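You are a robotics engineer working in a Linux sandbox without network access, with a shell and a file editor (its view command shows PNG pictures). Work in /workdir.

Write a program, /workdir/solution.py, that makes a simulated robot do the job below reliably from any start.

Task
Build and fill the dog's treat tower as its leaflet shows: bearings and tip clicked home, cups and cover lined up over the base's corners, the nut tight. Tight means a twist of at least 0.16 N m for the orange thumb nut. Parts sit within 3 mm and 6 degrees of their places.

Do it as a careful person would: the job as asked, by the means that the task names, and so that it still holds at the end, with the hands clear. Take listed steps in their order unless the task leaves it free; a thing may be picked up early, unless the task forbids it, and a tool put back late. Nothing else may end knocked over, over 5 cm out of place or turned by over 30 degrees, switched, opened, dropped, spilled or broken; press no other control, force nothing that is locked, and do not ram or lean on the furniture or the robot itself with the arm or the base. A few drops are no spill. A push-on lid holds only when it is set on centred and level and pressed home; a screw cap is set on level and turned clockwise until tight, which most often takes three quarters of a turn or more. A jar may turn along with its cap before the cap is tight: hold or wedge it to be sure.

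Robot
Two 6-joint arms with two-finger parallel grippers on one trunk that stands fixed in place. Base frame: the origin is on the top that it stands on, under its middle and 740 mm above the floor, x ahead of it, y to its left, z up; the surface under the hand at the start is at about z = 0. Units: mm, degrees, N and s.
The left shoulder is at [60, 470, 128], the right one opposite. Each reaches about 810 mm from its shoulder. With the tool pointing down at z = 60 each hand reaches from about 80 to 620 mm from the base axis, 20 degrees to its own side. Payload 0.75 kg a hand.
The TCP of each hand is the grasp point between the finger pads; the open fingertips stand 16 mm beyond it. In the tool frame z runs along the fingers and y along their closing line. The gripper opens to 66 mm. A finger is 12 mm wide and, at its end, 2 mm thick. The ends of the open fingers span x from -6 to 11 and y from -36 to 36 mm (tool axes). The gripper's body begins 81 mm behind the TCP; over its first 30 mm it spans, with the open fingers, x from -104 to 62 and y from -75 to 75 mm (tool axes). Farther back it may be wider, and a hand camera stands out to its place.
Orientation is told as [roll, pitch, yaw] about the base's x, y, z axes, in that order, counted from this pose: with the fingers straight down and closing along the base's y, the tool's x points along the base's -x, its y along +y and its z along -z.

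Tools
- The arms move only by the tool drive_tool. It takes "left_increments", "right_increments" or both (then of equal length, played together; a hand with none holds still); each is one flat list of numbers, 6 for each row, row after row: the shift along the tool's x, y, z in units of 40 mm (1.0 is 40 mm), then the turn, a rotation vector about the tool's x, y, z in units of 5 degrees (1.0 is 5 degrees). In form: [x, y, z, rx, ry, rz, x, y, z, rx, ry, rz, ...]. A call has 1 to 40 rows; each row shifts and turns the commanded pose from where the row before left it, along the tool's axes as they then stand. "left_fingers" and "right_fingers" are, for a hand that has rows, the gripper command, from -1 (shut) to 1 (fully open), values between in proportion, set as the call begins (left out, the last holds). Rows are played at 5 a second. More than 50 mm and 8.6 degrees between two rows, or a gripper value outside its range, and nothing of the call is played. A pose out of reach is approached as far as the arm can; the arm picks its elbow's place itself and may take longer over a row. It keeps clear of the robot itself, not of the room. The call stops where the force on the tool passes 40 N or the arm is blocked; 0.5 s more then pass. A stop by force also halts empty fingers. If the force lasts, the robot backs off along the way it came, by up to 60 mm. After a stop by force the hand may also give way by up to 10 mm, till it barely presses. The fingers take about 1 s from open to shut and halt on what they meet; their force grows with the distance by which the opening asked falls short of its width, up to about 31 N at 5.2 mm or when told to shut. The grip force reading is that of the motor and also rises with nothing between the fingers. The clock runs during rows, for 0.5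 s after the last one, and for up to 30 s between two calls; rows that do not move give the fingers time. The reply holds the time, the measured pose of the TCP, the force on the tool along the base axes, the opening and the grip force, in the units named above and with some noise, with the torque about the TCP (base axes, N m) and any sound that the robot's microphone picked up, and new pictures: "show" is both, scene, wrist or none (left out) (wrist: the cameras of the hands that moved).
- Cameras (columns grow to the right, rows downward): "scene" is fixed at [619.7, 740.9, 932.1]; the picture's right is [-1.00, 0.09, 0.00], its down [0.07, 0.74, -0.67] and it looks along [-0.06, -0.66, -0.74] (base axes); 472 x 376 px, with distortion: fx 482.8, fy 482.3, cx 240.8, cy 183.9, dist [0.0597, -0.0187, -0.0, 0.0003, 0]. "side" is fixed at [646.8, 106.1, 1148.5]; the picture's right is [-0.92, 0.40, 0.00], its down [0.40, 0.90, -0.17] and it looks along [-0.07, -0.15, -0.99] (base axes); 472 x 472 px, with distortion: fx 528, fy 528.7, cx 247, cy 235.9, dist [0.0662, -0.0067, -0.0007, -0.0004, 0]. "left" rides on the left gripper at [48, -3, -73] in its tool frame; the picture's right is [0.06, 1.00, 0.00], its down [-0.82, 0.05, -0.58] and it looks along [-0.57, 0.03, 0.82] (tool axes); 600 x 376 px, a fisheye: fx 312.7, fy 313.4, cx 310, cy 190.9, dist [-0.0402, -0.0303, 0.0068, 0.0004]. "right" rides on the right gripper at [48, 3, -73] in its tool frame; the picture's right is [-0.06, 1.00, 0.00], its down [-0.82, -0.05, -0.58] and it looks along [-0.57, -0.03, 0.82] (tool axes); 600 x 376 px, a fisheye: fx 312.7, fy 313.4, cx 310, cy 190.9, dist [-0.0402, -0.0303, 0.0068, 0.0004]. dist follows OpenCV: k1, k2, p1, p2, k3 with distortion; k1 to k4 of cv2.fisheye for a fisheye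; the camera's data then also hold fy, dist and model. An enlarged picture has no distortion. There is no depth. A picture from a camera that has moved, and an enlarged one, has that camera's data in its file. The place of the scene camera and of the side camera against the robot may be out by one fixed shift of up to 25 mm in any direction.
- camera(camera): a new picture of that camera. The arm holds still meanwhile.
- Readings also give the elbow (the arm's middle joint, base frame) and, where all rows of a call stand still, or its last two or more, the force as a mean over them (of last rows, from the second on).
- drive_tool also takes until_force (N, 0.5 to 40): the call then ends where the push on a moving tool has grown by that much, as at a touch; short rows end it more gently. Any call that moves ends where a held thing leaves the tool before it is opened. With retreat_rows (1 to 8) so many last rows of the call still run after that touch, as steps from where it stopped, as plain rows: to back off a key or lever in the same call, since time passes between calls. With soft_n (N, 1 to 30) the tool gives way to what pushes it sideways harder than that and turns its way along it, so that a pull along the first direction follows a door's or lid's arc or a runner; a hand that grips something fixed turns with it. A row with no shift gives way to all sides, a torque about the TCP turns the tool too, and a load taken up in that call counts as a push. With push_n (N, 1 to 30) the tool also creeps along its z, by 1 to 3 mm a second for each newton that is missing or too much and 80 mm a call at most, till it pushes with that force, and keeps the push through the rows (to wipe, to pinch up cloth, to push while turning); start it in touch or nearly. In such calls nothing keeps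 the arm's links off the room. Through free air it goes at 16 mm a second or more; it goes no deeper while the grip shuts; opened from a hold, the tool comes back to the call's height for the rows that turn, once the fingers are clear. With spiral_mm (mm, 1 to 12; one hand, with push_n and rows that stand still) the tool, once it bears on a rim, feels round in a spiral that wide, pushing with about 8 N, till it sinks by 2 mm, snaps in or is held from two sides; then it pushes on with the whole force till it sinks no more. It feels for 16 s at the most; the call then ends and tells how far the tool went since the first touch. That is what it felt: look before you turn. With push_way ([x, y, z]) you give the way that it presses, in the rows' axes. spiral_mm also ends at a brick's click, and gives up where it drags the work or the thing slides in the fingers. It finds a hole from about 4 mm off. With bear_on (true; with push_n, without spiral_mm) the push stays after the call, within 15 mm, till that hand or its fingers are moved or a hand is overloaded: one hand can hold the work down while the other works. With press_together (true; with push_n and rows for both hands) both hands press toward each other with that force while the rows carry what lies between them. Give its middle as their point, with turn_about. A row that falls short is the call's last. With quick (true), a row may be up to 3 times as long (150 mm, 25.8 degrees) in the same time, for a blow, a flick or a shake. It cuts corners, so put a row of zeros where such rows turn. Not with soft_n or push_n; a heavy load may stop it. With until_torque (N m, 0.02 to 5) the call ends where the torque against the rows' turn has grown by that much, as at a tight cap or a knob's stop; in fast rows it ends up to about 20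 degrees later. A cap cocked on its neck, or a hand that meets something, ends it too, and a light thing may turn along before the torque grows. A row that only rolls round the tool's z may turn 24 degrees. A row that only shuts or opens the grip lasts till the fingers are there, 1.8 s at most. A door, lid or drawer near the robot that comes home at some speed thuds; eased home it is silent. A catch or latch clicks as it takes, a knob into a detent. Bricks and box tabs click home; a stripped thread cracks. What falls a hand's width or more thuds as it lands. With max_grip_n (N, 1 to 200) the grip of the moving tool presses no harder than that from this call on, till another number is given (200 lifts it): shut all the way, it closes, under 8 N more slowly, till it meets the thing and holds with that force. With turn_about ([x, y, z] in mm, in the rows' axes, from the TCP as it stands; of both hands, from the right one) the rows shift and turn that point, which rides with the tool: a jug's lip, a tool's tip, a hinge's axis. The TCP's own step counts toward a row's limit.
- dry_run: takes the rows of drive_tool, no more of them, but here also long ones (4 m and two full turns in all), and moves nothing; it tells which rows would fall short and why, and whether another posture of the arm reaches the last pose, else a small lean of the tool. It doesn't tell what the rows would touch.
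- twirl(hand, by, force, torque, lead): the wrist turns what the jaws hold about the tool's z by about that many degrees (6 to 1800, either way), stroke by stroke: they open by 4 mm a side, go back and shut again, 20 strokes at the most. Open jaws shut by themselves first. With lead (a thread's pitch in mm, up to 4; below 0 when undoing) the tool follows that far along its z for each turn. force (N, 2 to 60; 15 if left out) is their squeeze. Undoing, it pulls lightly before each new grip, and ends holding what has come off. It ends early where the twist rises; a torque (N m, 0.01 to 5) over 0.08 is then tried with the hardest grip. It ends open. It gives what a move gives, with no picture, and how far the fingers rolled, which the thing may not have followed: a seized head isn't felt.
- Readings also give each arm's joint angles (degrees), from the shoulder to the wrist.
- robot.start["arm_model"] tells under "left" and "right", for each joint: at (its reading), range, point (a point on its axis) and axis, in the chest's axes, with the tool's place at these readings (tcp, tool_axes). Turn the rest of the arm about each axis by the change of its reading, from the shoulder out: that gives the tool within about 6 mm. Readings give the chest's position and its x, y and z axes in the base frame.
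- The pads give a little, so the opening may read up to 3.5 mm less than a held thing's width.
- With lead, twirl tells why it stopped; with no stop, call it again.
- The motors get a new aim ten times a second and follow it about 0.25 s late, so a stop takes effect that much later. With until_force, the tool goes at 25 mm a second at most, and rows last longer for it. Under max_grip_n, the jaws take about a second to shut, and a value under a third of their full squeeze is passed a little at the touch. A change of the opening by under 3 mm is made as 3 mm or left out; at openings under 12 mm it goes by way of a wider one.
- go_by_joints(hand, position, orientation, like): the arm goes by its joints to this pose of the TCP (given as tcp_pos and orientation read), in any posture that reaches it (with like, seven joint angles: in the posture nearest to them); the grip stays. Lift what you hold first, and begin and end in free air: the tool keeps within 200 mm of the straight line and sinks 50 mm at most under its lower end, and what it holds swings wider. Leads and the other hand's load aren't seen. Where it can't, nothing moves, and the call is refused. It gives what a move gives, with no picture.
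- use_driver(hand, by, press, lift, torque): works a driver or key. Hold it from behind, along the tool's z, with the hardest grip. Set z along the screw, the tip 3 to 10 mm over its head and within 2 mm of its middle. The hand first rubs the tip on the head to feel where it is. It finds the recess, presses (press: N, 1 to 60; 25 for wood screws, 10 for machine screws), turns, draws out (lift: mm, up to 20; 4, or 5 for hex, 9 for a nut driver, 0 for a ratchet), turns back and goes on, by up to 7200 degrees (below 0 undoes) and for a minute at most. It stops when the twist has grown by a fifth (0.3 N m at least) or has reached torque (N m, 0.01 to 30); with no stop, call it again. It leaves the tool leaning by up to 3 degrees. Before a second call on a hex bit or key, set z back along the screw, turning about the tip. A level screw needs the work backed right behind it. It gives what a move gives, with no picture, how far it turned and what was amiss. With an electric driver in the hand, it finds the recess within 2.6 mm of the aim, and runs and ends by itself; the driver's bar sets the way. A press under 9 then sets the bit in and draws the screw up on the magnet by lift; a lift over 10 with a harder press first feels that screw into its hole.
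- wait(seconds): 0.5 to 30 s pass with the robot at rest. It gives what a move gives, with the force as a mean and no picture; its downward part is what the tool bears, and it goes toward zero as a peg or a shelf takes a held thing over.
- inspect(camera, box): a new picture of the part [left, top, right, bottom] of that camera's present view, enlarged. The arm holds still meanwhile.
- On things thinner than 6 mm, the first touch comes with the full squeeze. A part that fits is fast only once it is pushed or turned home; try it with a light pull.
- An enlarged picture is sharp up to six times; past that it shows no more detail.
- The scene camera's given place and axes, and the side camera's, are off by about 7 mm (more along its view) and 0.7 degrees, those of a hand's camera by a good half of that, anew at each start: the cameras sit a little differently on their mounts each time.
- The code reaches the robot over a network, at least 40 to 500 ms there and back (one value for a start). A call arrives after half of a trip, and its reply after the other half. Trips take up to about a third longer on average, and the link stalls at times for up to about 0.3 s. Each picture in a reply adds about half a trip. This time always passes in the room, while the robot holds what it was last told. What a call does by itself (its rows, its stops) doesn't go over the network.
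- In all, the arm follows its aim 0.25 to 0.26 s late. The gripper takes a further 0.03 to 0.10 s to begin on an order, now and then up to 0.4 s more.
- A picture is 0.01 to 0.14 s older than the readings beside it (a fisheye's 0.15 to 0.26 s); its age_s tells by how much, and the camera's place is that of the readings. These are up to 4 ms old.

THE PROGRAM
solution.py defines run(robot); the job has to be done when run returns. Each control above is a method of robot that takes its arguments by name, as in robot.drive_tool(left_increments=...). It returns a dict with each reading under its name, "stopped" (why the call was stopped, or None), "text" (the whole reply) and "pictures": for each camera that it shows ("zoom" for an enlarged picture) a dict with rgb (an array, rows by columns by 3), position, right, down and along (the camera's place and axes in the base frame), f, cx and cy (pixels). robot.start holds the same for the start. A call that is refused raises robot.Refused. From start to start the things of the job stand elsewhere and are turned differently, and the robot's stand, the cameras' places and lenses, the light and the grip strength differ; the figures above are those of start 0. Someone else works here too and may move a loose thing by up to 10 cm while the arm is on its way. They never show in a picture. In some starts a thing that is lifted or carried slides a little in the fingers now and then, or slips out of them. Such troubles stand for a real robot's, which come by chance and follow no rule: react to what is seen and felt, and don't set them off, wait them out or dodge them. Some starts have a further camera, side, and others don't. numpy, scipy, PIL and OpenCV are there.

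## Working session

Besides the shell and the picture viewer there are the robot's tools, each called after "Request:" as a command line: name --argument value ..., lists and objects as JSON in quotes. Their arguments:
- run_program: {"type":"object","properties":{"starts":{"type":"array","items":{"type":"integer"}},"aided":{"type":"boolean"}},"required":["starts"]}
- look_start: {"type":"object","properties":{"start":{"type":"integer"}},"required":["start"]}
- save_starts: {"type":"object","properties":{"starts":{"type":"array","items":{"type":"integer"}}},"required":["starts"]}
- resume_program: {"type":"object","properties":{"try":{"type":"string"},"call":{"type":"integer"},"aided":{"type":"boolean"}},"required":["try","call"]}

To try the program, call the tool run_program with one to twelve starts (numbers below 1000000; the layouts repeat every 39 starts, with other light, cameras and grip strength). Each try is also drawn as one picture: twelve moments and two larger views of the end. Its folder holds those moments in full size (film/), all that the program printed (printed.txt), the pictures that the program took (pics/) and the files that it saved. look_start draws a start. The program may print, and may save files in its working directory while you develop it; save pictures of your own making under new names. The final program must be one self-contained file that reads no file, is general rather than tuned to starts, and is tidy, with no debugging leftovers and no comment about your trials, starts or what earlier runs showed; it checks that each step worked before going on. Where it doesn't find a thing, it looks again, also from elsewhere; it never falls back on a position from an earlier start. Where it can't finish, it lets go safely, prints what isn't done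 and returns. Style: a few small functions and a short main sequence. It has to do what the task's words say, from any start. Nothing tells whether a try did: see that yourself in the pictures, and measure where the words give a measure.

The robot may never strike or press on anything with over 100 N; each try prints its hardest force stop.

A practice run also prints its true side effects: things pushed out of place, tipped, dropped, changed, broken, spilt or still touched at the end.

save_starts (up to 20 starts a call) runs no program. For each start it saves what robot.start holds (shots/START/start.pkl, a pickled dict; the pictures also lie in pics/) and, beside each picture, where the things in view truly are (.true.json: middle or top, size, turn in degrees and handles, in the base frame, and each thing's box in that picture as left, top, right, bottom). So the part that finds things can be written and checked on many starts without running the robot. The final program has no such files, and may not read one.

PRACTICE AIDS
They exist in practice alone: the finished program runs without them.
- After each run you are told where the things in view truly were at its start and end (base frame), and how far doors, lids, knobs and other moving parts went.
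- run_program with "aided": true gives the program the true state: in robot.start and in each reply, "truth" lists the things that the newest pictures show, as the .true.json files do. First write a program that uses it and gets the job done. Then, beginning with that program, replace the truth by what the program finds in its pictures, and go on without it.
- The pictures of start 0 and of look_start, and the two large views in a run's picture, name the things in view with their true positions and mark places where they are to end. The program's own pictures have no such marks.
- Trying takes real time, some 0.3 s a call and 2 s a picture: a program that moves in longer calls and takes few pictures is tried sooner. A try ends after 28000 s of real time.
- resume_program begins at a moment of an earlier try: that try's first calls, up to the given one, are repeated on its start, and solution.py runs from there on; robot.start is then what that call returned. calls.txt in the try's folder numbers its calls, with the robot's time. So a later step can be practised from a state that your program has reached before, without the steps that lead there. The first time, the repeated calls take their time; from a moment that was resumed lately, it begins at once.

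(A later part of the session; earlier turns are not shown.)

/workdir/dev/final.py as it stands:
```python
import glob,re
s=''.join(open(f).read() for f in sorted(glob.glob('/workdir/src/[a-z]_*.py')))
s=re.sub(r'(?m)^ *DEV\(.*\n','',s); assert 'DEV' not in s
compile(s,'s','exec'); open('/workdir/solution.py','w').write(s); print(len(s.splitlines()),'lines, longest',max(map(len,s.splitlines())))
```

```bash
cd /workdir && python3 dev/final.py && cp solution.py bak/solution_058.py && sed -n 1,480p solution.py
```

```text
1346 lines, longest 130
"""Builds and fills the dog's treat tower.

The parts are found by fitting their shapes to the cameras' pictures, which also tells each arm's errors. The right hand
stacks the tiers and the cover; the left brings the bearings, the treats, the nut and the tip. The free hand watches.
"""
from contextlib import suppress
from itertools import pairwise

import cv2
import numpy as np
from scipy.optimize import least_squares
from scipy.spatial.transform import Rotation

UP = np.array([0.0, 0.0, 1.0])


class Trouble(Exception):
    """A step that can't be finished."""


class Slipped(Exception):
    """The fingers have lost what they held."""


# ---------------------------------------------------------------- frames

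def frame(place=(0, 0, 0), axes=None):
    T = np.eye(4)
    T[:3, 3] = place
    if axes is not None:
        T[:3, :3] = axes
    return T


def turn(order, *degrees):
    return Rotation.from_euler(order, degrees if len(degrees) > 1 else degrees[0], degrees=True).as_matrix()


def squared(axes):
    """The nearest true rotation to three rounded axes."""
    u, _, v = np.linalg.svd(np.array(axes, float).T)
    return u @ v


def apply(T, points):
    return np.asarray(points, float) @ T[:3, :3].T + T[:3, 3]


def nudged(T, step):
    """T shifted by step[:3] and turned about its own origin by the rotation vector step[3:]."""
    return frame(T[:3, 3] + step[:3], cv2.Rodrigues(np.array(step[3:], float))[0] @ T[:3, :3])


def lifted(T, height):
    return frame(T[:3, 3] + height * UP, T[:3, :3])


def gap(A, B):
    """The step that nudges A onto B."""
    return np.r_[B[:3, 3] - A[:3, 3], Rotation.from_matrix(B[:3, :3] @ A[:3, :3].T).as_rotvec()]


def yaw_of(T):
    return np.degrees(np.arctan2(T[1, 0] - T[0, 1], T[0, 0] + T[1, 1]))


def wrapped(angle, period=360):
    return (angle + period / 2) % period - period / 2


inv = np.linalg.inv
norm = np.linalg.norm


# ---------------------------------------------------------------- pictures

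FIXED = (0, 0, 0, 0, 0, 0)


class Pose:
    """An estimated frame with the doubt (mm and degrees, about the base's axes) that a fit may spend on it.

    sway tells how it moves with the 30 errors of the two arms, for a pose that rides on one."""

    def __init__(self, T, doubt=FIXED, sway=np.zeros((6, 30))):
        self.T, self.doubt, self.sway = T, doubt, sway


def camera_frame(picture):
    return frame(picture["position"], squared([picture["right"], picture["down"], picture["along"]]))


class View:
    """A picture with the pose of its camera."""

    def __init__(self, picture, pose):
        self.picture, self.pose = picture, pose
        self.focal = np.array([picture["f"], picture.get("fy", picture["f"])])
        self.centre = np.array([picture["cx"], picture["cy"]])
        self.model, self.dist = picture.get("model"), picture.get("dist")
        self.rgb = cv2.GaussianBlur(picture["rgb"].astype(np.float32), (0, 0), 0.8)
        self.size = np.array(self.rgb.shape[1::-1])
        self.maps = {}

    @property
    def T(self):
        return self.pose.T

    def project(self, points):
        d = apply(inv(self.T), points)
        if self.model == "fisheye":
            r = np.maximum(norm(d[..., :2], axis=-1, keepdims=True), 1e-9)
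            angle = np.minimum(np.arctan2(r, d[..., 2:]), 1.35)
            flat = d[..., :2] / r * angle * np.polyval([*self.dist[::-1], 1], angle ** 2)
        else:
            flat = d[..., :2] / np.maximum(d[..., 2:], 1.0)
            if self.model:
                flat = flat * np.polyval([self.dist[1], self.dist[0], 1], np.minimum((flat ** 2).sum(-1), 1))[..., None]
        return flat * self.focal + self.centre

    def scale(self, point):
        """Pixels to the millimetre at a point."""
        return self.focal[0] / norm(point - self.T[:3, 3])

    def holds(self, pixels, margin=2):
        return ((pixels >= margin) & (pixels < self.size - 1 - margin)).all(-1)

    def likeness(self, colour):
        """How much each pixel looks like a colour, 0 to 1."""
        if colour not in self.maps:
            self.maps[colour] = likeness(self.rgb, colour)
        return self.maps[colour]


# hue and its leeway (degrees), then the saturation and the brightness as (none, full, full, none)
COLOURS = {
    "teal": (168, 28, (0.10, 0.22, 1, 2), (0, 0.05, 1, 2)),
    "yellow": (46, 12, (0.50, 0.66, 1, 2), (0.05, 0.15, 1, 2)),
    "pink": (344, 16, (0.12, 0.28, 0.8, 0.95), (0.05, 0.15, 1, 2)),
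    "blue": (220, 22, (0.20, 0.36, 1, 2), (0.03, 0.1, 1, 2)),
    "red": (1, 11, (0.30, 0.48, 1, 2), (0.05, 0.15, 1, 2)),
    "orange": (22, 10, (0.25, 0.45, 1, 2), (0.15, 0.3, 1, 2)),
    "liver": (19, 11, (0.22, 0.36, 0.85, 1), (0, 0.04, 0.7, 0.9)),
    "spinach": (80, 22, (0.20, 0.36, 1, 2), (0, 0.05, 1, 2)),
    "oat": (44, 18, (0.08, 0.18, 0.5, 0.65), (0.1, 0.25, 1, 2)),
    "finger": (0, 400, (-1, 0, 0.45, 0.6), (-1, 0, 0.25, 0.4)),
}


def likeness(rgb, colour):
    hue, leeway, saturation, brightness = COLOURS[colour]
    h, s, v = cv2.split(cv2.cvtColor(rgb / np.float32(255), cv2.COLOR_RGB2HSV))
    alike = np.clip(2.5 - 2 * np.abs(wrapped(h - hue)) / leeway, 0, 1)
    return (alike * np.interp(s, saturation, (0, 1, 1, 0)) * np.interp(v, brightness, (0, 1, 1, 0))).astype(np.float32)


def sample(image, pixels):
    pixels = pixels.astype(np.float32)
    return cv2.remap(image, pixels[..., 0], pixels[..., 1], cv2.INTER_LINEAR, borderMode=cv2.BORDER_REPLICATE)


# ---------------------------------------------------------------- shapes

def ring(radius, z, centre=(0, 0)):
    angles = np.linspace(0, 2 * np.pi, 48, endpoint=False)
    return np.c_[centre[0] + radius * np.cos(angles), centre[1] + radius * np.sin(angles), np.full(48, z)]


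def drum(radius, low, high, bevel=0.0, centre=(0, 0)):
    levels = ((radius - bevel, low), (radius, low + bevel), (radius, high - bevel), (radius - bevel, high))
    return np.vstack([ring(r, z, centre) for r, z in levels])


def block(xs, ys, zs):
    return np.array([(x, y, z) for x in xs for y in ys for z in zs], float)


def thrice(*point_sets):
    return [points @ turn("z", angle).T for points in point_sets for angle in (0, 120, 240)]


class Shape:
    """Convex solids of one colour, and creases: rings with +1 where it is lighter inside, -1 where outside."""

    def __init__(self, colour, solids, creases=(), hidden=None):
        self.colour, self.solids, self.creases, self.hidden = colour, solids, creases, hidden
        points = np.vstack(solids)
        self.middle = np.array([0, 0, (points[:, 2].min() + points[:, 2].max()) / 2])
        self.radius = norm(points - self.middle, axis=1).max()


def silhouette(view, shape, T, size=None, origin=0):
    mask = np.zeros((view.size if size is None else size)[::-1], np.uint8)
    for solid in shape.solids:
        pixels = np.clip(view.project(apply(T, solid)) - origin, -5000, 5000)
        cv2.fillConvexPoly(mask, cv2.convexHull(np.round(pixels * 16).astype(np.int32)), 1, shift=4)
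    return mask


def edge_points(view, shape, T):
    """Points of the shape's edges as this view should show them: places, picture normals, kinds (0: outline)."""
    spacing = max(4.0, shape.radius * view.scale(apply(T, shape.middle)) / 25)
    mask = silhouette(view, shape, T)
    loops = [(solid, 0) for solid in shape.solids] + list(shape.creases)
    places, normals, kinds = [np.zeros((0, 3))], [np.zeros((0, 2))], [np.zeros(0)]
    for points, kind in loops:
        pixels = view.project(apply(T, points))
        order = cv2.convexHull(pixels.astype(np.float32), returnPoints=False).ravel()
        order = np.r_[order, order[0]]
        sides = np.diff(pixels[order], axis=0)
        run = np.r_[0, np.cumsum(norm(sides, axis=1))]
        stations = np.arange(spacing / 2, min(run[-1], 4000), spacing)
        side = sides[np.searchsorted(run, stations) - 1]
        place = np.stack([np.interp(stations, run, points[order, axis]) for axis in range(3)], -1)
        normal = side[:, ::-1] * (1, -1) / norm(side, axis=1, keepdims=True)
        beyond = view.project(apply(T, place)) + 3 * normal
        keep = view.holds(beyond, 6)
        if shape.hidden:
            keep &= ~shape.hidden(place)
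        if kind == 0:
            column, row = np.round(beyond[keep]).astype(int).T
            keep[keep] = mask[row, column] == 0
        places.append(place[keep])
        normals.append(normal[keep])
        kinds.append(np.full(keep.sum(), kind))
    return np.vstack(places), np.vstack(normals), np.concatenate(kinds)


def seek_edges(view, colour, pixels, normals, kinds, reach):
    """For each edge point the offset (pixels) to the likeliest edge within reach, and its strength, 0 to 1."""
    stride = max(1.0, reach / 12)
    offsets = np.arange(-np.ceil(reach / stride) - 3, np.ceil(reach / stride) + 4) * stride
    spots = pixels[:, None] + offsets[:, None] * normals[:, None]
    along = 1.5 * normals[:, None, ::-1] * (1, -1)
    rgb = sum(sample(view.rgb, spots + k * along) for k in (-1, 0, 1)) / 3
    own, finger = sample(view.likeness(colour), spots), sample(view.likeness("finger"), spots)
    change = (rgb[:, 4:-2] - rgb[:, 2:-4]) / (rgb[:, 3:-3].mean(-1, keepdims=True) + 60)
    inner, outer = own[:, :-6], own[:, 6:]
    contrast = np.clip(1.5 * (inner - outer) + 0.15 * inner, 0, 1)
    outline = norm(change, axis=-1) * contrast * (1 - 0.9 * finger[:, 6:])
    crease = np.maximum(-kinds[:, None] * change.mean(-1), 0) * np.minimum(inner, outer)
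    score = np.where(kinds[:, None] == 0, outline, crease) * view.holds(spots[:, 3:-3])
    offsets, rows = offsets[3:-3], np.arange(len(pixels))
    best = np.argmax(score * np.exp(-(offsets / reach) ** 2), axis=1)
    inside = np.clip(best, 1, len(offsets) - 2)
    steep = np.where(kinds[:, None] == 0, norm(change, axis=-1), score)
    before, peak, after = (steep[rows, inside + k] for k in (-1, 0, 1))
    fraction = np.clip(0.5 * (after - before) / np.maximum(2 * peak - before - after, 1e-6), -1, 1)
    return offsets[best] + fraction * stride, np.clip(score[rows, best] / 0.06, 0, 1) * (best == inside)


def fit(sights, reaches=(4, 2.5, 1.5, 1, 0.7, 0.7)):
    """Moves all doubtful poses until the shapes' edges lie on the pictures' edges, sought within each reach (mm).

    A sight is (view, shape, pose). Returns for each the share of its edge points that found an edge."""
    poses = list({id(p): p for view, _, pose in sights for p in (view.pose, pose)}.values())
    starts = [pose.T for pose in poses]
    doubts = np.concatenate([np.r_[pose.doubt[:3], np.radians(pose.doubt[3:])] for pose in poses])
    doubts = np.c_[np.diag(doubts), np.vstack([pose.sway for pose in poses])]
    x = np.zeros(doubts.shape[1])
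    for reach in reaches:
        terms = [edge_terms(sight, poses, reach) for sight in sights]
        miss, slopes, leeway, strength, trust = (np.concatenate(column) for column in zip(*terms))
        slopes, step = slopes @ doubts, 0 * x
        for _ in range(8):
            weight = trust * strength / (1 + ((miss + slopes @ step) / leeway) ** 2) ** 2
            step = -np.linalg.solve(slopes.T * weight @ slopes + np.eye(len(x)), slopes.T * weight @ miss + x)
        x += step
        for pose, start, change in zip(poses, starts, (doubts @ x).reshape(-1, 6)):
            pose.T = nudged(start, change)
    found = np.split(strength * (np.abs(miss + slopes @ step) < 1.5 * leeway), np.cumsum([len(t[0]) for t in terms])[:-1])
    return [float(share.sum() / max(len(share), 8)) for share in found]


def edge_terms(sight, poses, reach):
    """For each edge point of a sight: its miss in pixels, how the poses change that, and how far to believe it."""
    view, shape, pose = sight
    points, normals, kinds = edge_points(view, shape, pose.T)
    points, scale = apply(pose.T, points), view.scale(apply(pose.T, shape.middle))
    pixels, span = view.project(points), max(2.5, reach * scale)
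    offsets, strength = seek_edges(view, shape.colour, pixels, normals, kinds, span) if len(points) else (kinds, kinds)
    gradient = ((view.project(points + 0.1 * np.eye(3)[:, None]) - pixels) * normals).sum(-1).T / 0.1
    slopes = np.zeros((len(points), len(poses), 6))
    for moved, sign in ((pose, 1), (view.pose, -1)):
        slopes[:, poses.index(moved)] += sign * np.c_[gradient, np.cross(points - moved.T[:3, 3], gradient)]
    trust = min(1, 40 / max(1, strength.sum())) / (0.5 + 0.15 * scale) ** 2
    return -offsets, slopes.reshape(-1, 6 * len(poses)), np.full(len(points), span / 3), strength, np.full(len(points), trust)


def likeliest(views, shape, frames):
    """That one of the frames at which the shape takes in the most of its colour, and little else but fingers."""
    scores = np.zeros(len(frames))
    for view in views:
        own = view.likeness(shape.colour)
        worth = (own - 0.3 * (1 - own) * (1 - view.likeness("finger"))) / view.scale(frames[0][:3, 3]) ** 2
        scores += [worth[silhouette(view, shape, T) > 0].sum() for T in frames]
    return frames[np.argmax(scores)]


def match(view, shape, T, reach):
    """Slides the shape's silhouette over its colour by up to reach mm. Returns the score and the shifted frame."""
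    middle = apply(T, shape.middle)
    scale = view.scale(middle)
    corners = view.project(apply(T, np.vstack(shape.solids)))
    rim, slide = int(min(4 * scale, 20)) + 2, int(reach * scale) + 1
    low, high = corners.min(0).astype(int) - rim, corners.max(0).astype(int) + rim
    if (high - low > 3 * view.size).any():
        return 0.0, T
    inside = silhouette(view, shape, T, high - low, low)
    around = cv2.dilate(inside, cv2.getStructuringElement(cv2.MORPH_ELLIPSE, (2 * rim - 1,) * 2)) - inside
    pattern = (inside / max(1, inside.sum()) - around / max(1, around.sum())).astype(np.float32)
    window = cv2.warpAffine(view.likeness(shape.colour), np.c_[np.eye(2), slide - low], tuple(map(int, high - low + 2 * slide)))
    _, score, _, best = cv2.minMaxLoc(cv2.matchTemplate(window, pattern, cv2.TM_CCORR))
    sight = middle - view.T[:3, 3]
    across = np.linalg.svd(sight[None])[2][1:]
    slopes = view.project(middle + across) - view.project(middle)
    return score, frame(T[:3, 3] + np.linalg.solve(slopes.T, np.array(best) - slide) @ across, T[:3, :3])


# ---------------------------------------------------------------- the parts, each from the middle of its foot

BOARD = 9.0                 # the board's top
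CUP = 48.0                  # from the rod to a cup's middle
KNOB = 55.0                 # from the rod to a knob of the cover
ROD = 112.0                 # from the base's foot to the rod's end
BASE_TOP, TIER_PITCH = 12.0, 21.0
SEAT, FLOOR, RIM = 14.0, 4.5, 20.0      # the heights in a tier of its bearing, and of its cups' floors and rims
COVER, NUT, CAP = 75.0, 86.0, 102.0     # the heights of the cover, the nut and the tip when they are home
TIERS, TREATS = ("teal", "yellow", "pink"), ("liver", "spinach", "oat")


def tier_shape(colour):
    solids = thrice(drum(20.95, 0, 20, 0.5, (-CUP, 0)), block((-30, -10), (-8, 8), (0, 11.7))) + [drum(14.2, 0, 17.6, 0.5)]
    return Shape(colour, solids, [(rim, -1) for rim in thrice(ring(17.8, 20, (-CUP, 0)))])


SHAPES = {
    "base": Shape("blue", [np.vstack(thrice(drum(25.85, 0, BASE_TOP, 0.8, (-47.65, 0))))],
                  hidden=lambda points: (points[:, 2] < 3) & (norm(points[:, :2], axis=1) < 64)),
    "cover": Shape("blue", thrice(drum(20.9, 0, 5.2, 0.5, (-CUP, 0)), drum(6.8, 2, 16.3, 1.5, (-KNOB, 0)),
                                  block((-30, -10), (-8.2, 8.2), (0, 4.6))) + [drum(14.2, 0, 10.5, 0.5)]),
    "bearing": Shape("red", [ring(9.43, 7)]),
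    "nut": Shape("orange", [np.vstack([ring(14.9, 3.3), ring(14.9, 12.1), ring(14.57, 13.1)])],
                 [(ring(4, 13.1), -1), (ring(14.57, 13.1), 1)]),
    "tip": Shape("red", [np.vstack([drum(8.93, 0, 14.4, 0.3), ring(5.3, 18.7)])]),
    **{colour: tier_shape(colour) for colour in TIERS},
    **{colour: Shape(colour, [drum(11.1, 0, 13, 0.8)]) for colour in TREATS},
}
LOBED = ("base", "cover") + TIERS
RESTS = {**dict.fromkeys(SHAPES, BOARD), **dict.fromkeys(TREATS, BOARD + 1.5), "bearing": BOARD + 6}   # mat, stands


def finger_shape(width):
    """The ends of both fingers, in the tool's frame."""
    return Shape("finger", [np.vstack([block((-1.25, 8.5), side * (width / 2 + np.array([0, 1.5])), [16]),
                                       block((-6.75, 15.55), side * (width / 2 + np.array([0, 13.2])), [-16])])
                            for side in (-1, 1)], hidden=lambda points: points[:, 2] < -14)


def hand_points(width):
    """Points all over the fingers and the gripper's body, in the tool's frame."""
    fingers = [block(np.linspace(-1.25 - 0.17 * back, 10 + 0.22 * back, 3),
                     side * (width / 2 + np.linspace(0, 1.5 + 0.365 * back, 3)), [16 - back])
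               for back in range(0, 98, 6) for side in (-1, 1)]
    return np.vstack(fingers + [block(np.linspace(-104, 62, 10), np.linspace(-75, 75, 14), (-81, -111))])


class Part(Pose):
    def __init__(self, kind, T):
        super().__init__(T)
        self.kind, self.shape, self.score = kind, SHAPES[kind], 0.0
        self.home = None                # its height on the rod when it is right down

    @property
    def middle(self):
        return apply(self.T, self.shape.middle)


# ---------------------------------------------------------------- finding them

GRID = np.stack(np.meshgrid(np.arange(200, 850, 2.0), np.arange(-550, 550, 2.0), indexing="ij"), -1)


def candidates(view, kind, area=((200, 850), (-550, 550)), known=()):
    """Parts of this kind that the view may show on the board, within ranges of x and y and apart from the known ones."""
    shape = SHAPES[kind]
    free = np.ones(view.size[::-1], np.float32)
    for part in known:
        free[cv2.dilate(silhouette(view, part.shape, part.T), np.ones((7, 7))) > 0] = 0
    pixels = view.project(np.dstack([GRID, np.full(GRID.shape[:2], RESTS[kind] + shape.middle[2])]))
    alike = (sample(view.likeness(shape.colour) * free, pixels) * view.holds(pixels)).astype(np.float32)
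    blobs = cv2.GaussianBlur(alike, (0, 0), shape.radius / 4) - cv2.GaussianBlur(alike, (0, 0), shape.radius / 2)
    peaks = (blobs > 0.02) & (blobs == cv2.dilate(blobs, np.ones((int(shape.radius),) * 2)))
    peaks &= ((GRID > np.min(area, axis=1)) & (GRID < np.max(area, axis=1))).all(-1)
    found = []
    for place in GRID[peaks][np.argsort(-blobs[peaks])][:8]:
        part = Part(kind, frame((*place, RESTS[kind])))
        part.score, part.T = best_match(view, kind, part.T, 0.7 * shape.radius, 60)
        if part.score > 0.15 and in_view(view, [part]) and not mistaken(view, part):
            part.doubt = (3, 3, 0, 0, 0, 5) if kind in LOBED else (3, 3, 3, 0, 0, 0)
            part.score *= fit([(view, shape, part)], (3, 2, 1.5, 1))[0]
            part.doubt = FIXED
            found += [part] * all(norm(part.middle - other.middle) > 5 for other in found)
    return found


def mistaken(view, part):
    """Whether one red part has been taken for the other: the tip is red in its middle, a bearing is not."""
    middle = view.project(apply(part.T, ring(2.5, part.shape.middle[2])))[None]
    return part.shape.colour == "red" and (sample(view.likeness("red"), middle).mean() > 0.5) != (part.kind == "tip")


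def ways_to_lie(part):
    """Frames for a part near its known place: as it is laid out, then as it may have come to lie after a fall."""
    flat = frame((*part.T[:2, 3], RESTS[part.kind]), turn("z", yaw_of(part.T)))
    if part.kind in LOBED:
        return [flat] + [flat @ frame((0, 0, 10), turn("ZYZ", way, 12, -way)) for way in range(0, 360, 60)]
    return [flat] + [lifted(flat, BOARD - flat[2, 3])] * (part.kind == "bearing")


def best_match(view, kind, T, reach, swing):
    """The best score and frame for a part near T, at its height, and turned by up to swing degrees."""
    yaws = np.arange(-swing, swing + 1, 10) if kind in LOBED else [0]
    trials = (match(view, SHAPES[kind], T @ frame(axes=turn("z", yaw)), reach) for yaw in yaws)
    score, best = max(trials, key=lambda trial: trial[0])
    sight = apply(best, SHAPES[kind].middle) - view.T[:3, 3]
    return score, frame(best[:3, 3] + sight * (T[2, 3] - best[2, 3]) / sight[2], best[:3, :3])


def share_out(found, wanted):
    """Takes the candidates that most views agree on, as many of each kind as are wanted and no two in one place."""
    def votes(part):
        return sum(other.score for other in found + [part] if other.kind == part.kind and norm(other.middle - part.middle) < 10)

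    parts, wanted = [], list(wanted)
    for part in sorted(found, key=votes, reverse=True):
        apart = all(norm(part.middle - other.middle) > 0.6 * max(part.shape.radius, other.shape.radius, 25) for other in parts)
        if part.score > 0.15 and part.kind in wanted and apart:
            wanted.remove(part.kind)
            parts.append(part)
    return parts


def in_view(view, parts):
    """The sights that a view offers of these parts."""
    return [(view, part.shape, part) for part in parts if view.holds(view.project(part.middle), 5)
            and view.T[2, 3] - part.middle[2] > 0.25 * norm(view.T[:3, 3] - part.middle)]


# ---------------------------------------------------------------- arms

FINGERS_DOWN = np.diag([-1.0, 1.0, -1.0])
SIX = [0, 1, 3, 4, 5, 6]
TIP = 16.0                  # from the TCP to the fingers' ends
WRIST = 200.0               # from the wrist to the TCP
STRETCH = 592.0             # from the shoulder to the wrist, at the most
OPEN = 66.0
CLEAR = 185.0               # a height of the TCP at which what it carries clears the rod
STIFFNESS = np.array([43, 265, 227, 40, 140, 40])    # of the joints, in N m to the radian
# how large an arm's errors may be: its stand's pose in the map (6), its joints' zeros (6), their sag (3)
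ERRORS = np.r_[25, 25, 4, np.radians([0.3, 0.3, 1.5] + [1.5] * 6 + [1.0] * 3)]


def hand_axes(heading, lean):
    """The tool pointing down, then leant so that the fingers point toward heading. The jaws close level."""
    return turn("ZY", heading, -lean) @ FINGERS_DOWN


class Arm:
    """One arm, moved in the frame of the map, with its joints' friction and errors allowed for."""

    def __init__(self, robot, name):
        self.robot, self.name = robot, name
        model = robot.start["arm_model"][name]
        chest = np.array(robot.start["chest position"])
        self.side = 1 if name == "left" else -1
        self.zero, self.range = np.radians(model["at"])[SIX], np.radians(model["range"])[SIX]
        self.points, self.axes = np.array(model["point"])[SIX] + chest, np.array(model["axis"])[SIX]
        self.rest = frame(np.array(model["tcp"]) + chest, squared(model["tool_axes"]))
        self.errors = np.zeros(15)
```

```bash
cd /workdir && sed -n 481,930p solution.py
```

```text
        self.sightings, self.clicked = [], False
        self.note(robot.start)
        self.lens = View(robot.start["pictures"][name], None)
        self.mount = self.told_mount = inv(self.chain(self.q)[0]) @ camera_frame(self.lens.picture)
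        self.hold = self.span = None    # the held part's frame in the tool's frame, and the opening on it
        self.source = self.other = None     # where the held part lay, and the other arm
        self.aim, self.way = self.q, np.zeros(6)
        self.reset()

    def chain(self, q):
        """The tool's frame at joint angles q, its Jacobian and the joints' places."""
        T, axes, points = np.eye(4), [], []
        for axis, point, angle in zip(self.axes, self.points, q - self.zero):
            axes.append(T[:3, :3] @ axis)
            points.append(T[:3, :3] @ point + T[:3, 3])
            R = cv2.Rodrigues(axis / norm(axis) * angle)[0]
            T = T @ frame(point - R @ point, R)
        T, axes, points = T @ self.rest, np.array(axes), np.array(points)
        return T, np.vstack([np.cross(axes, T[:3, 3] - points).T, axes.T]), points

    def modelled(self, q, errors):
        levers = self.chain(q)[1][2, [1, 2, 4]] / 500
        bent = q + errors[6:12]
        bent[[1, 2, 4]] += errors[12:] * levers
        return nudged(np.eye(4), errors[:6]) @ self.chain(bent)[0]

    def pose_at(self, q):
        return self.modelled(q, self.errors)

    def find_fingers(self):
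        """Finds the camera's place on the hand from the open fingers in its pictures."""
        mount, shape = Pose(self.told_mount, (4, 4, 4, 0.2, 0.2, 0.2)), finger_shape(OPEN)
        sights = [(View(view.picture, mount), shape, Pose(np.eye(4))) for _, view in self.sightings]
        fit(sights, (8, 6, 5, 4, 3, 2, 1, 0.7, 0.7))
        self.mount = mount.T

    def learn(self):
        """Fits the arm's errors to where its camera has been seen to be."""
        noise = np.r_[[0.7] * 3, np.radians([0.2] * 3)]

        def misses(x):
            gaps = [gap(self.modelled(q, x * ERRORS), view.T @ inv(self.mount)) for q, view in self.sightings]
            return np.r_[x, np.ravel(gaps / noise)]

        result = least_squares(misses, self.errors / ERRORS, loss="soft_l1", f_scale=2)
        self.errors = result.x * ERRORS

    def tie(self, q, pose):
        """Puts a camera's pose where the arm's errors have it, and lets it move with them."""
        pose.T = self.modelled(q, self.errors) @ self.mount
        pose.doubt, pose.sway = (0.5, 0.5, 0.5, 0.1, 0.1, 0.1), np.zeros((6, 30))
        for k, change in enumerate(np.diag(ERRORS) / 100):
            pose.sway[:, k + 15 * (self.side > 0)] = 100 * gap(pose.T, self.modelled(q, self.errors + change) @ self.mount)

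    def solve(self, T, q):
        """Joint angles near q that bring the tool to T, or None."""
        for _ in range(40):
            step = np.linalg.solve(self.chain(q)[1], gap(self.pose_at(q), T))
            q = q + step * min(1, 0.25 / max(np.abs(step).max(), 1e-9))
            if np.abs(step).max() < 2e-5:
                return q if ((q > self.range[:, 0]) & (q < self.range[:, 1])).all() else None
        return None

    def note(self, reply):
        """Takes in a reply's readings. The tool's pose is told more finely than the joints."""
        name = self.name
        told = frame(reply[name + "_tcp_pos"], turn("xyz", *reply[name + "_orientation"]) @ FINGERS_DOWN)
        q = np.radians(reply[name + "_joint angles"])[SIX]
        T, jacobian, _ = self.chain(q)
        weight = np.r_[np.full(3, 1 / 0.08), np.full(3, 1 / np.radians(0.04))]
        rows = np.vstack([jacobian * weight[:, None], np.eye(6) / np.radians(0.05)])
        self.q = q + np.linalg.lstsq(rows, np.r_[gap(T, told) * weight, np.zeros(6)], rcond=None)[0]
        self.width, self.force = reply[name + "_width"], np.array(reply[name + "_force"])
        self.reply = reply
        heard = "".join(line for line in reply["text"].splitlines() if line.startswith("heard"))
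        self.clicked = (self.clicked or "snap" in heard) and "pop" not in heard

    @property
    def T(self):
        return self.pose_at(self.q)

    def lead(self, q, way):
        """How far each joint's aim has to be ahead of it to carry it against friction (way: -1 to 1)."""
        points = self.chain(q)[2]
        reach = norm((points[4] - points[1])[:2])
        rising = np.array([0.11, -0.0006 * reach, -0.15, 0.21, 0.04, 0.05])
        falling = np.array([-0.11, -0.0041 * reach, -0.88, -0.12, -0.28, -0.05])
        return np.radians((rising + falling) / 2 + way * (rising - falling) / 2)

    def reset(self):
        """Sets the motors' aim, which rows only add to, so that the arm stays where it is."""
        aim = self.q + self.lead(self.q, 0)
        T = self.chain(aim)[0]
        orientation = Rotation.from_matrix(T[:3, :3] @ FINGERS_DOWN).as_euler("xyz", degrees=True)
        with suppress(self.robot.Refused):
            self.note(self.robot.go_by_joints(hand=self.name, position=T[:3, 3].tolist(), orientation=orientation.tolist(),
                                              like=self.reply[self.name + "_joint angles"]))
            self.aim, self.way = aim, np.zeros(6)

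    def play(self, aims, still=1, **options):
        """Sends joint aims as rows of drive_tool."""
        rows, T = [], self.chain(self.aim)[0]
        for aim in aims:
            step = gap(T, self.chain(aim)[0])
            parts = int(max(norm(step[:3]) / 48, np.degrees(norm(step[3:])) / 8.3)) + 1
            for _ in range(parts):
                rows.append(np.r_[step[:3] @ T[:3, :3] / 40, np.degrees(step[3:] @ T[:3, :3]) / 5] / parts)
                T = nudged(T, step / parts)
        rows += [np.zeros(6)] * still
        self.aim = aims[-1] if len(aims) else self.aim
        for first in range(0, len(rows), 40):
            increments = {self.name + "_increments": np.ravel(rows[first:first + 40]).tolist()}
            self.note(self.robot.drive_tool(**increments, **options))
            stopped = self.reply["stopped"]
            if stopped:
                self.other.note(self.reply)
                self.other.reset()
                self.reset()
            if self.hold is not None and (self.width < self.span - 4 or "left the tool" in (stopped or "")):
                lost, self.hold = self.T @ self.hold, None
                raise Slipped(lost)
            if stopped:
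                return False
        return True

    def track(self, goals, pace):
        """Joint angles along straight lines through the goals: pace mm to a row, less where the elbow would have to rush."""
        q, T, path = self.q, self.T, []
        for goal in goals:
            parts = 2
            while parts > 1:
                step = gap(T, goal)
                elbow = np.linalg.solve(self.chain(q)[1], step)[2]
                parts = int(max(norm(step[:3]), 250 * norm(step[3:]), 200 * abs(elbow)) / pace) + 1
                T = nudged(T, step / parts)
                q = self.solve(T, q)
                if q is None:
                    raise Trouble(f"the {self.name} hand can't reach {np.round(T[:3, 3])}")
                path.append(q)
        return path

    def move(self, *goals, pace=25, **options):
        """Moves through the goals. Tells whether it got through without a stop."""
        aims, last, way = [], self.q, np.zeros(6)
        for q in self.track(goals, pace):
            way = np.clip(way * (way * (q - last) > 0) + (q - last) / np.radians(0.06), -1, 1)
            if np.abs(way - self.way)[:3].max() > 0.5:
                aims.append(last + self.lead(last, 0.85 * way))
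            aims.append(q + self.lead(q, way))
            self.way, last = way, q
        return self.play(aims, **options)

    def push(self, q, force, **options):
        """Stays at the joint angles q and bears down with this force, through the joints' springs."""
        self.way = np.zeros(6)
        aim = q + self.lead(q, self.way) - force * self.chain(q)[1][2] / 1000 / STIFFNESS
        return self.play(np.linspace(self.aim, aim, 2 + int(np.degrees(np.abs(aim - self.aim).max()) / 0.6))[1:], **options)

    def relax(self):
        self.push(self.q, 0)

    def heading_to(self, place):
        x, y = (place - self.points[0])[:2]
        return np.degrees(np.arctan2(y, x))

    def reaches(self, T, spare=0):
        """Whether the tool gets to T with the elbow still a little bent, and this many mm to spare."""
        wrist = apply(inv(nudged(np.eye(4), self.errors[:6])) @ T, (0, 0, -WRIST))
        return norm(wrist - self.points[1]) < STRETCH - spare

    def facing(self, target, swing, lean, distance, above=0.3):
        """The tool's frame that has the target that far from the camera, a little above its picture's middle."""
        for lean in range(lean, 50):
            axes = hand_axes(self.heading_to(target) + swing, lean)
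            T = frame(target - axes @ apply(self.mount, distance * np.array([0, -np.sin(above), np.cos(above)])), axes)
            if self.reaches(T):
                break
        return T

    def raised(self, T):
        """T brought up to a height that clears everything, and in as far as the arm needs."""
        T, inward = lifted(T, max(0, CLEAR - T[2, 3])), turn("z", self.heading_to(T[:3, 3])) @ (-2, 0, 0)
        for _ in range(100):
            T = T if self.reaches(T) else frame(T[:3, 3] + inward, T[:3, :3])
        return T

    def travel(self, goal, **options):
        detour = [self.raised(self.T), self.raised(goal)] if norm(gap(self.T, goal)[:2]) > 10 else []
        return self.move(*detour, goal, pace=35, **options)

    def park(self):
        self.travel(frame((340, 400 * self.side, 240), hand_axes(-10 * self.side, 10)))

    def fingers(self, width, force=200, still=3):
        options = {self.name + "_fingers": float(np.clip(width / 33 - 1, -1, 1)), "max_grip_n": force}
        self.push(self.q, 0, still=still, **options)
        return self.width


# ---------------------------------------------------------------- the bench: both arms, the cameras and a map of the parts

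SMALL = ["nut", "tip"] + 3 * ["bearing", "liver", "spinach", "oat"]
ROUND_BASE = ((0, 22, 270), (25, 30, 225), (-45, 38, 225), (0, 32, 220))    # swings, leans and distances to look from


def outline_of(parts, margin=0.0):
    """Points that enclose some parts."""
    points = np.vstack([apply(part.T, np.vstack(part.shape.solids)) for part in parts])
    return np.vstack([points + margin * step for step in (*np.eye(3), *-np.eye(3))])


def large_parts(view):
    return share_out([part for kind in LOBED for part in candidates(view, kind)], LOBED)


def adjust(views, parts, reaches):
    """Fits the parts' places and the cameras' poses to all views at once."""
    for part in parts:
        part.doubt = (8, 8, 0, 0, 0, 8)
    fit([sight for view in views for sight in in_view(view, parts)], reaches)
    for part in parts:
        part.doubt = FIXED


class Bench:
    def __init__(self, robot):
        self.robot = robot
        self.arms = self.left, self.right = Arm(robot, "left"), Arm(robot, "right")
        self.left.other, self.right.other = self.right, self.left
        self.loose, self.tower = [], []

    @property
    def base(self):
        return self.tower[0]

    def picture(self, camera, view, points=None):
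        """A new picture from the camera that the view stands for, enlarged to some points if these are given."""
        if points is None:
            return View(self.robot.camera(camera=camera)["pictures"][camera], view.pose)
        pixels = view.project(points)
        low, high = np.clip(pixels.min(0), 0, view.size - 24), np.clip(pixels.max(0), 24, view.size)
        box = np.r_[np.minimum(low, high - 24), high].round().astype(int).tolist()
        return View(self.robot.inspect(camera=camera, box=box)["pictures"]["zoom"], view.pose)

    def hand_view(self, arm, points=None):
        arm.lens.pose = Pose(arm.T @ arm.mount)
        return self.picture(arm.name, arm.lens, points)

    def look(self, arm, target, swing, lean, distance):
        """Takes the hand's camera to a target and returns its view."""
        arm.travel(arm.facing(np.array(target), swing * arm.side, lean, distance), still=3)
        return self.hand_view(arm)

    def survey(self):
        """Maps the parts, and with them both arms' errors."""
        for arm in self.arms:
            arm.park()
        views = self.overview()
        self.tower = self.tower or [self.seek_base(self.left)]
        for arm in self.arms:
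            if sum(self.visit(arm, self.base, *stop) for stop in ROUND_BASE) < 2:
                raise Trouble(f"the {arm.name} hand's camera doesn't find the base")
            arm.park()
        self.loose += self.search(self.right, set(LOBED) - {part.kind for part in self.tower + self.loose})
        self.loose = [part for part in self.loose if self.visit(self.right, part, 0, 12, 220)]
        self.right.park()
        self.refine(views)
        self.loose += self.search(self.left, SMALL)

    def overview(self):
        """Maps the large parts that the scene camera shows, if it shows the base well. Returns its views of them."""
        picture = self.robot.camera(camera="scene")["pictures"]["scene"]
        whole = View(picture, Pose(camera_frame(picture)))
        parts = large_parts(whole)
        self.tower = [part for part in parts if part.kind == "base" and part.score > 0.5]
        if not self.tower:
            return []
        self.loose, whole.pose.doubt = [part for part in parts if part is not self.base], (15, 15, 15, 1, 1, 1)
        views = [self.picture("scene", whole, outline_of([part], 20)) for part in parts]
        adjust(views, parts, (8, 6, 4, 3, 2, 1.5, 1))
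        return views

    def seek_base(self, arm):
        """Looks for the base with a hand's camera, from one place after another."""
        for y in (0, -80, 80, 160):
            for x in (490, 560):
                for part in large_parts(self.look(arm, (x, y, BOARD), 0, 8, 290)):
                    if part.kind == "base" and part.score > 0.25:
                        return part
        raise Trouble("the base is not to be found")

    def visit(self, arm, part, swing, lean, distance):
        """Looks at a mapped part to learn the arm's errors. Tells whether the part was there."""
        view = self.look(arm, part.middle, swing, lean, distance)
        view.pose.T = nudged(view.pose.T, gap(match(view, part.shape, part.T, 20 if arm.sightings else 70)[1], part.T))
        view.pose.doubt = (15, 15, 15, 4, 4, 4)
        score = fit([(view, part.shape, part)], (10, 7, 5, 3, 2))[0]
        if score > 0.4:
            fit(in_view(view, self.tower + self.loose), (7, 5, 3, 2, 1.5, 1))
            arm.sightings.append((arm.q, view))
            arm.find_fingers()
            arm.learn()
        return score > 0.4

    def refine(self, views):
        """Fits the map and both arms' errors to these views and all that the hands have taken."""
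        for reach in (7, 4):
            for arm in self.arms:
                for q, view in arm.sightings:
                    arm.tie(q, view.pose)
            taken = [view for arm in self.arms for _, view in arm.sightings]
            adjust(views + taken, self.tower + self.loose, (reach, 4, 3, 2, 1.5, 1, 1))
            for arm in self.arms:
                arm.learn()

    def search(self, arm, wanted):
        """Looks over the arm's half of the board for parts, and again from elsewhere if some are not found."""
        views, found = [], []
        for swing, distance in ((0, 260), (-25, 300)):
            if len(found) < len(wanted):
                targets = [self.base.T[:3, 3] + (x, y * arm.side, 0) for y in (120, 280) for x in (-50, 95)]
                views += [self.look(arm, target, swing, 8, distance) for target in targets]
                arm.park()
                found = self.spot(arm, views, wanted)
        return found

    def spot(self, arm, views, wanted):
        """The wanted parts that these views show on the arm's half of the board, apart from the known ones."""
        area = self.base.middle[:2, None] + [(-140, 170), (-120 * arm.side, 430 * arm.side)]
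        found = [part for view in views for kind in set(wanted) for part in candidates(view, kind, area, self.tower + self.loose)]
        return share_out(found, wanted)


# ---------------------------------------------------------------- looking at the tower

def watch(bench, arm):
    """Puts a free hand where its camera sees the tower from the side, between the open fingers."""
    goal = arm.facing(apply(bench.base.T, (0, 0, 65)), -25 * arm.side, 25, 300, 0.1)
    if norm(gap(arm.T, goal)[:3]) > 20:
        arm.travel(goal)
        arm.fingers(OPEN)


def on_rod(bench, arm, part, height, twist=0):
    """Where to aim a part on the rod: at this twist to the base, or if round, turned as suits the arm.

    The aim is a little short, since an arm that is held up at a shoulder of the rod gives way forward."""
    T, ahead = bench.base.T @ frame((0, 0, height), turn("z", twist)), turn("z", arm.heading_to(bench.base.middle))
    return frame(T[:3, 3] - 0.6 * ahead[:, 0], T[:3, :3] if part.kind in LOBED else ahead)


def height_of(bench, T):
    return T[2, 3] - bench.base.T[2, 3]


def twist_of(bench, part):
    """How far a three-armed part is turned against the base, told by the arm that faces the right hand."""
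    return wrapped(yaw_of(part.T) - yaw_of(bench.base.T) - 30, 120) + 30


def tower_views(bench):
    whole = np.vstack([outline_of(bench.tower, 10), apply(bench.base.T, (0, 0, ROD + 10))])
    for arm in bench.arms:
        arm.play([])
    return [bench.hand_view(arm, whole) for arm in bench.arms]


def measure(bench, views, part, doubt):
    """Fits a part at the tower, the tiers' turns and both hands' cameras to the pictures. Returns the part's score."""
    sights = [(bench.picture(arm.name, arm.lens, outline_of([part], 10)), part.shape, part) for arm in bench.arms]
    for view in views:
        view.pose.doubt = (2, 2, 2, 0.3, 0.3, 0.3)
        sights += [(view, each.shape, each) for each in bench.tower if each is not part and each.kind in LOBED]
    for each in bench.tower[1:]:
        each.doubt = (0, 0, 0, 0, 0, 3 * (each.kind in LOBED))
    part.doubt = doubt + (5 * (part.kind in LOBED),)
    scores = fit(sights, (5, 4, 3, 2, 1.5, 1, 0.7, 0.7))
    part.doubt = FIXED
    return max(scores[:2])


def align(bench, arm, part):
    """Measures how the hand and the part in it stand to the tower. Tells whether it could."""
    views, part.T = tower_views(bench), arm.T @ arm.hold
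    if measure(bench, views, part, (3, 3, 3, 3, 3)) < 0.3:
        slides = [frame((x, 0, z), turn("y", angle)) for x in (-5, 0, 5) for z in (-5, 0, 5) for angle in range(-24, 25, 4)]
        part.T = likeliest(views, part.shape, [arm.T @ frame(PINCH) @ slide @ frame(-PINCH) @ arm.hold for slide in slides])
        if measure(bench, views, part, (3, 3, 3, 3, 3)) < 0.22:
            return False
    arm.errors[:2] += (apply(arm.lens.T @ inv(arm.mount), PINCH) - apply(arm.T, PINCH))[:2]
    arm.hold = inv(arm.T) @ part.T
    return True


def find_on_rod(bench, part):
    """Looks for the part on the rod, from its home up, and measures all tiers' turns. Tells whether it is there."""
    views = tower_views(bench)
    for each in [each for each in bench.tower[1:] if each.kind in LOBED and each is not part] + [part]:
        heights = np.arange(each.home, ROD + 2, 3) if each is part else [each.home]
        yaws = range(-60, 60, 4) if each.kind in LOBED else [0]
        frames = [bench.base.T @ frame((0, 0, height), turn("z", yaw)) for height in heights for yaw in yaws]
        each.T = likeliest(views, each.shape, frames)
    return measure(bench, views, part, (0.5, 0.5, 2, 1, 1)) > 0.25


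def find_in_cup(bench, part, cup):
    """Tells whether the treat lies in this cup of the top tier."""
    part.T = lifted(cup, FLOOR)
    views = [bench.hand_view(arm, outline_of([part], 20)) for arm in bench.arms]
    spots = [view.project(apply(part.T, ring(6, 13)))[None] for view in views]
    scores = [(sample(view.likeness(part.kind), top) * view.holds(top)).mean() for view, top in zip(views, spots)]
    return max(scores) > 0.25


# ---------------------------------------------------------------- handling the parts

PINCH = np.array([10.0, 0.0, TIP])      # between the corners of the fingers that are lowest when they lean
LOW = 38.0                              # a height of a carried part's foot that clears the loose ones
MOST_LEAN = 52                          # beyond it the wrist straightens out and the camera comes down to the board
FALL = 2.5                              # how far a treat may fall into its cup without bouncing aside
PITCH = 1.25                            # of the rod's thread
TIGHT = 0.25                            # the twist to bring on the nut, in N m, with a margin for the reading's noise
# for each kind: where the fingers' corners take it, its width there, the grip's force and the tool's lean
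GRIPS = {"bearing": ((0, 0, 1), 22, 200, 40), "nut": ((0, 0, 3), 29, 200, 43), "tip": ((0, 0, 3), 17.9, 200, 40),
         "cover": ((-KNOB, 0, 6), 13.6, 200, 22), **dict.fromkeys(TIERS, ((-CUP, 0, 3), 41.9, 200, 30)),
         **dict.fromkeys(TREATS, ((0, 0, 9), 22.2, 4, 43))}
# how far below the rod's end a part is first aimed, and how far it has to get to be past the rod's shoulder
DIPS = {"bearing": (7, 5.5), "nut": (7, 5.5), "tip": (7, 2.3), **dict.fromkeys(LOBED, (5, 3.5))}


def pinching(place, heading, lean):
    axes = hand_axes(heading, lean)
    return frame(place - axes @ PINCH, axes)


def grasp_of(arm, part, swing=0, more_lean=0):
    """The tool's frame for taking a part. A round one near the shoulder is taken from one side, to keep the wrist bent."""
    spot, _, _, lean = GRIPS[part.kind]
    if part.kind in LOBED:
        yaw = wrapped(yaw_of(part.T) - 30, 120) + 30
        part.T, heading = part.T @ frame(axes=turn("z", yaw - yaw_of(part.T))), 38 - yaw / 2 + swing / 3
    else:
        swing += np.interp(norm((part.middle - arm.points[0])[:2]), (480, 620), (35, 0))
        part.T, heading = frame(part.T[:3, 3], turn("z", arm.heading_to(part.middle) - swing * arm.side)), 0
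    return part.T @ pinching(spot, heading, lean + more_lean)


def clearance(bench, part, points):
    """How far some points stay from the rod and from all parts but this one."""
    solids = [apply(other.T, solid) for other in bench.tower + bench.loose if other is not part for solid in other.shape.solids]
```

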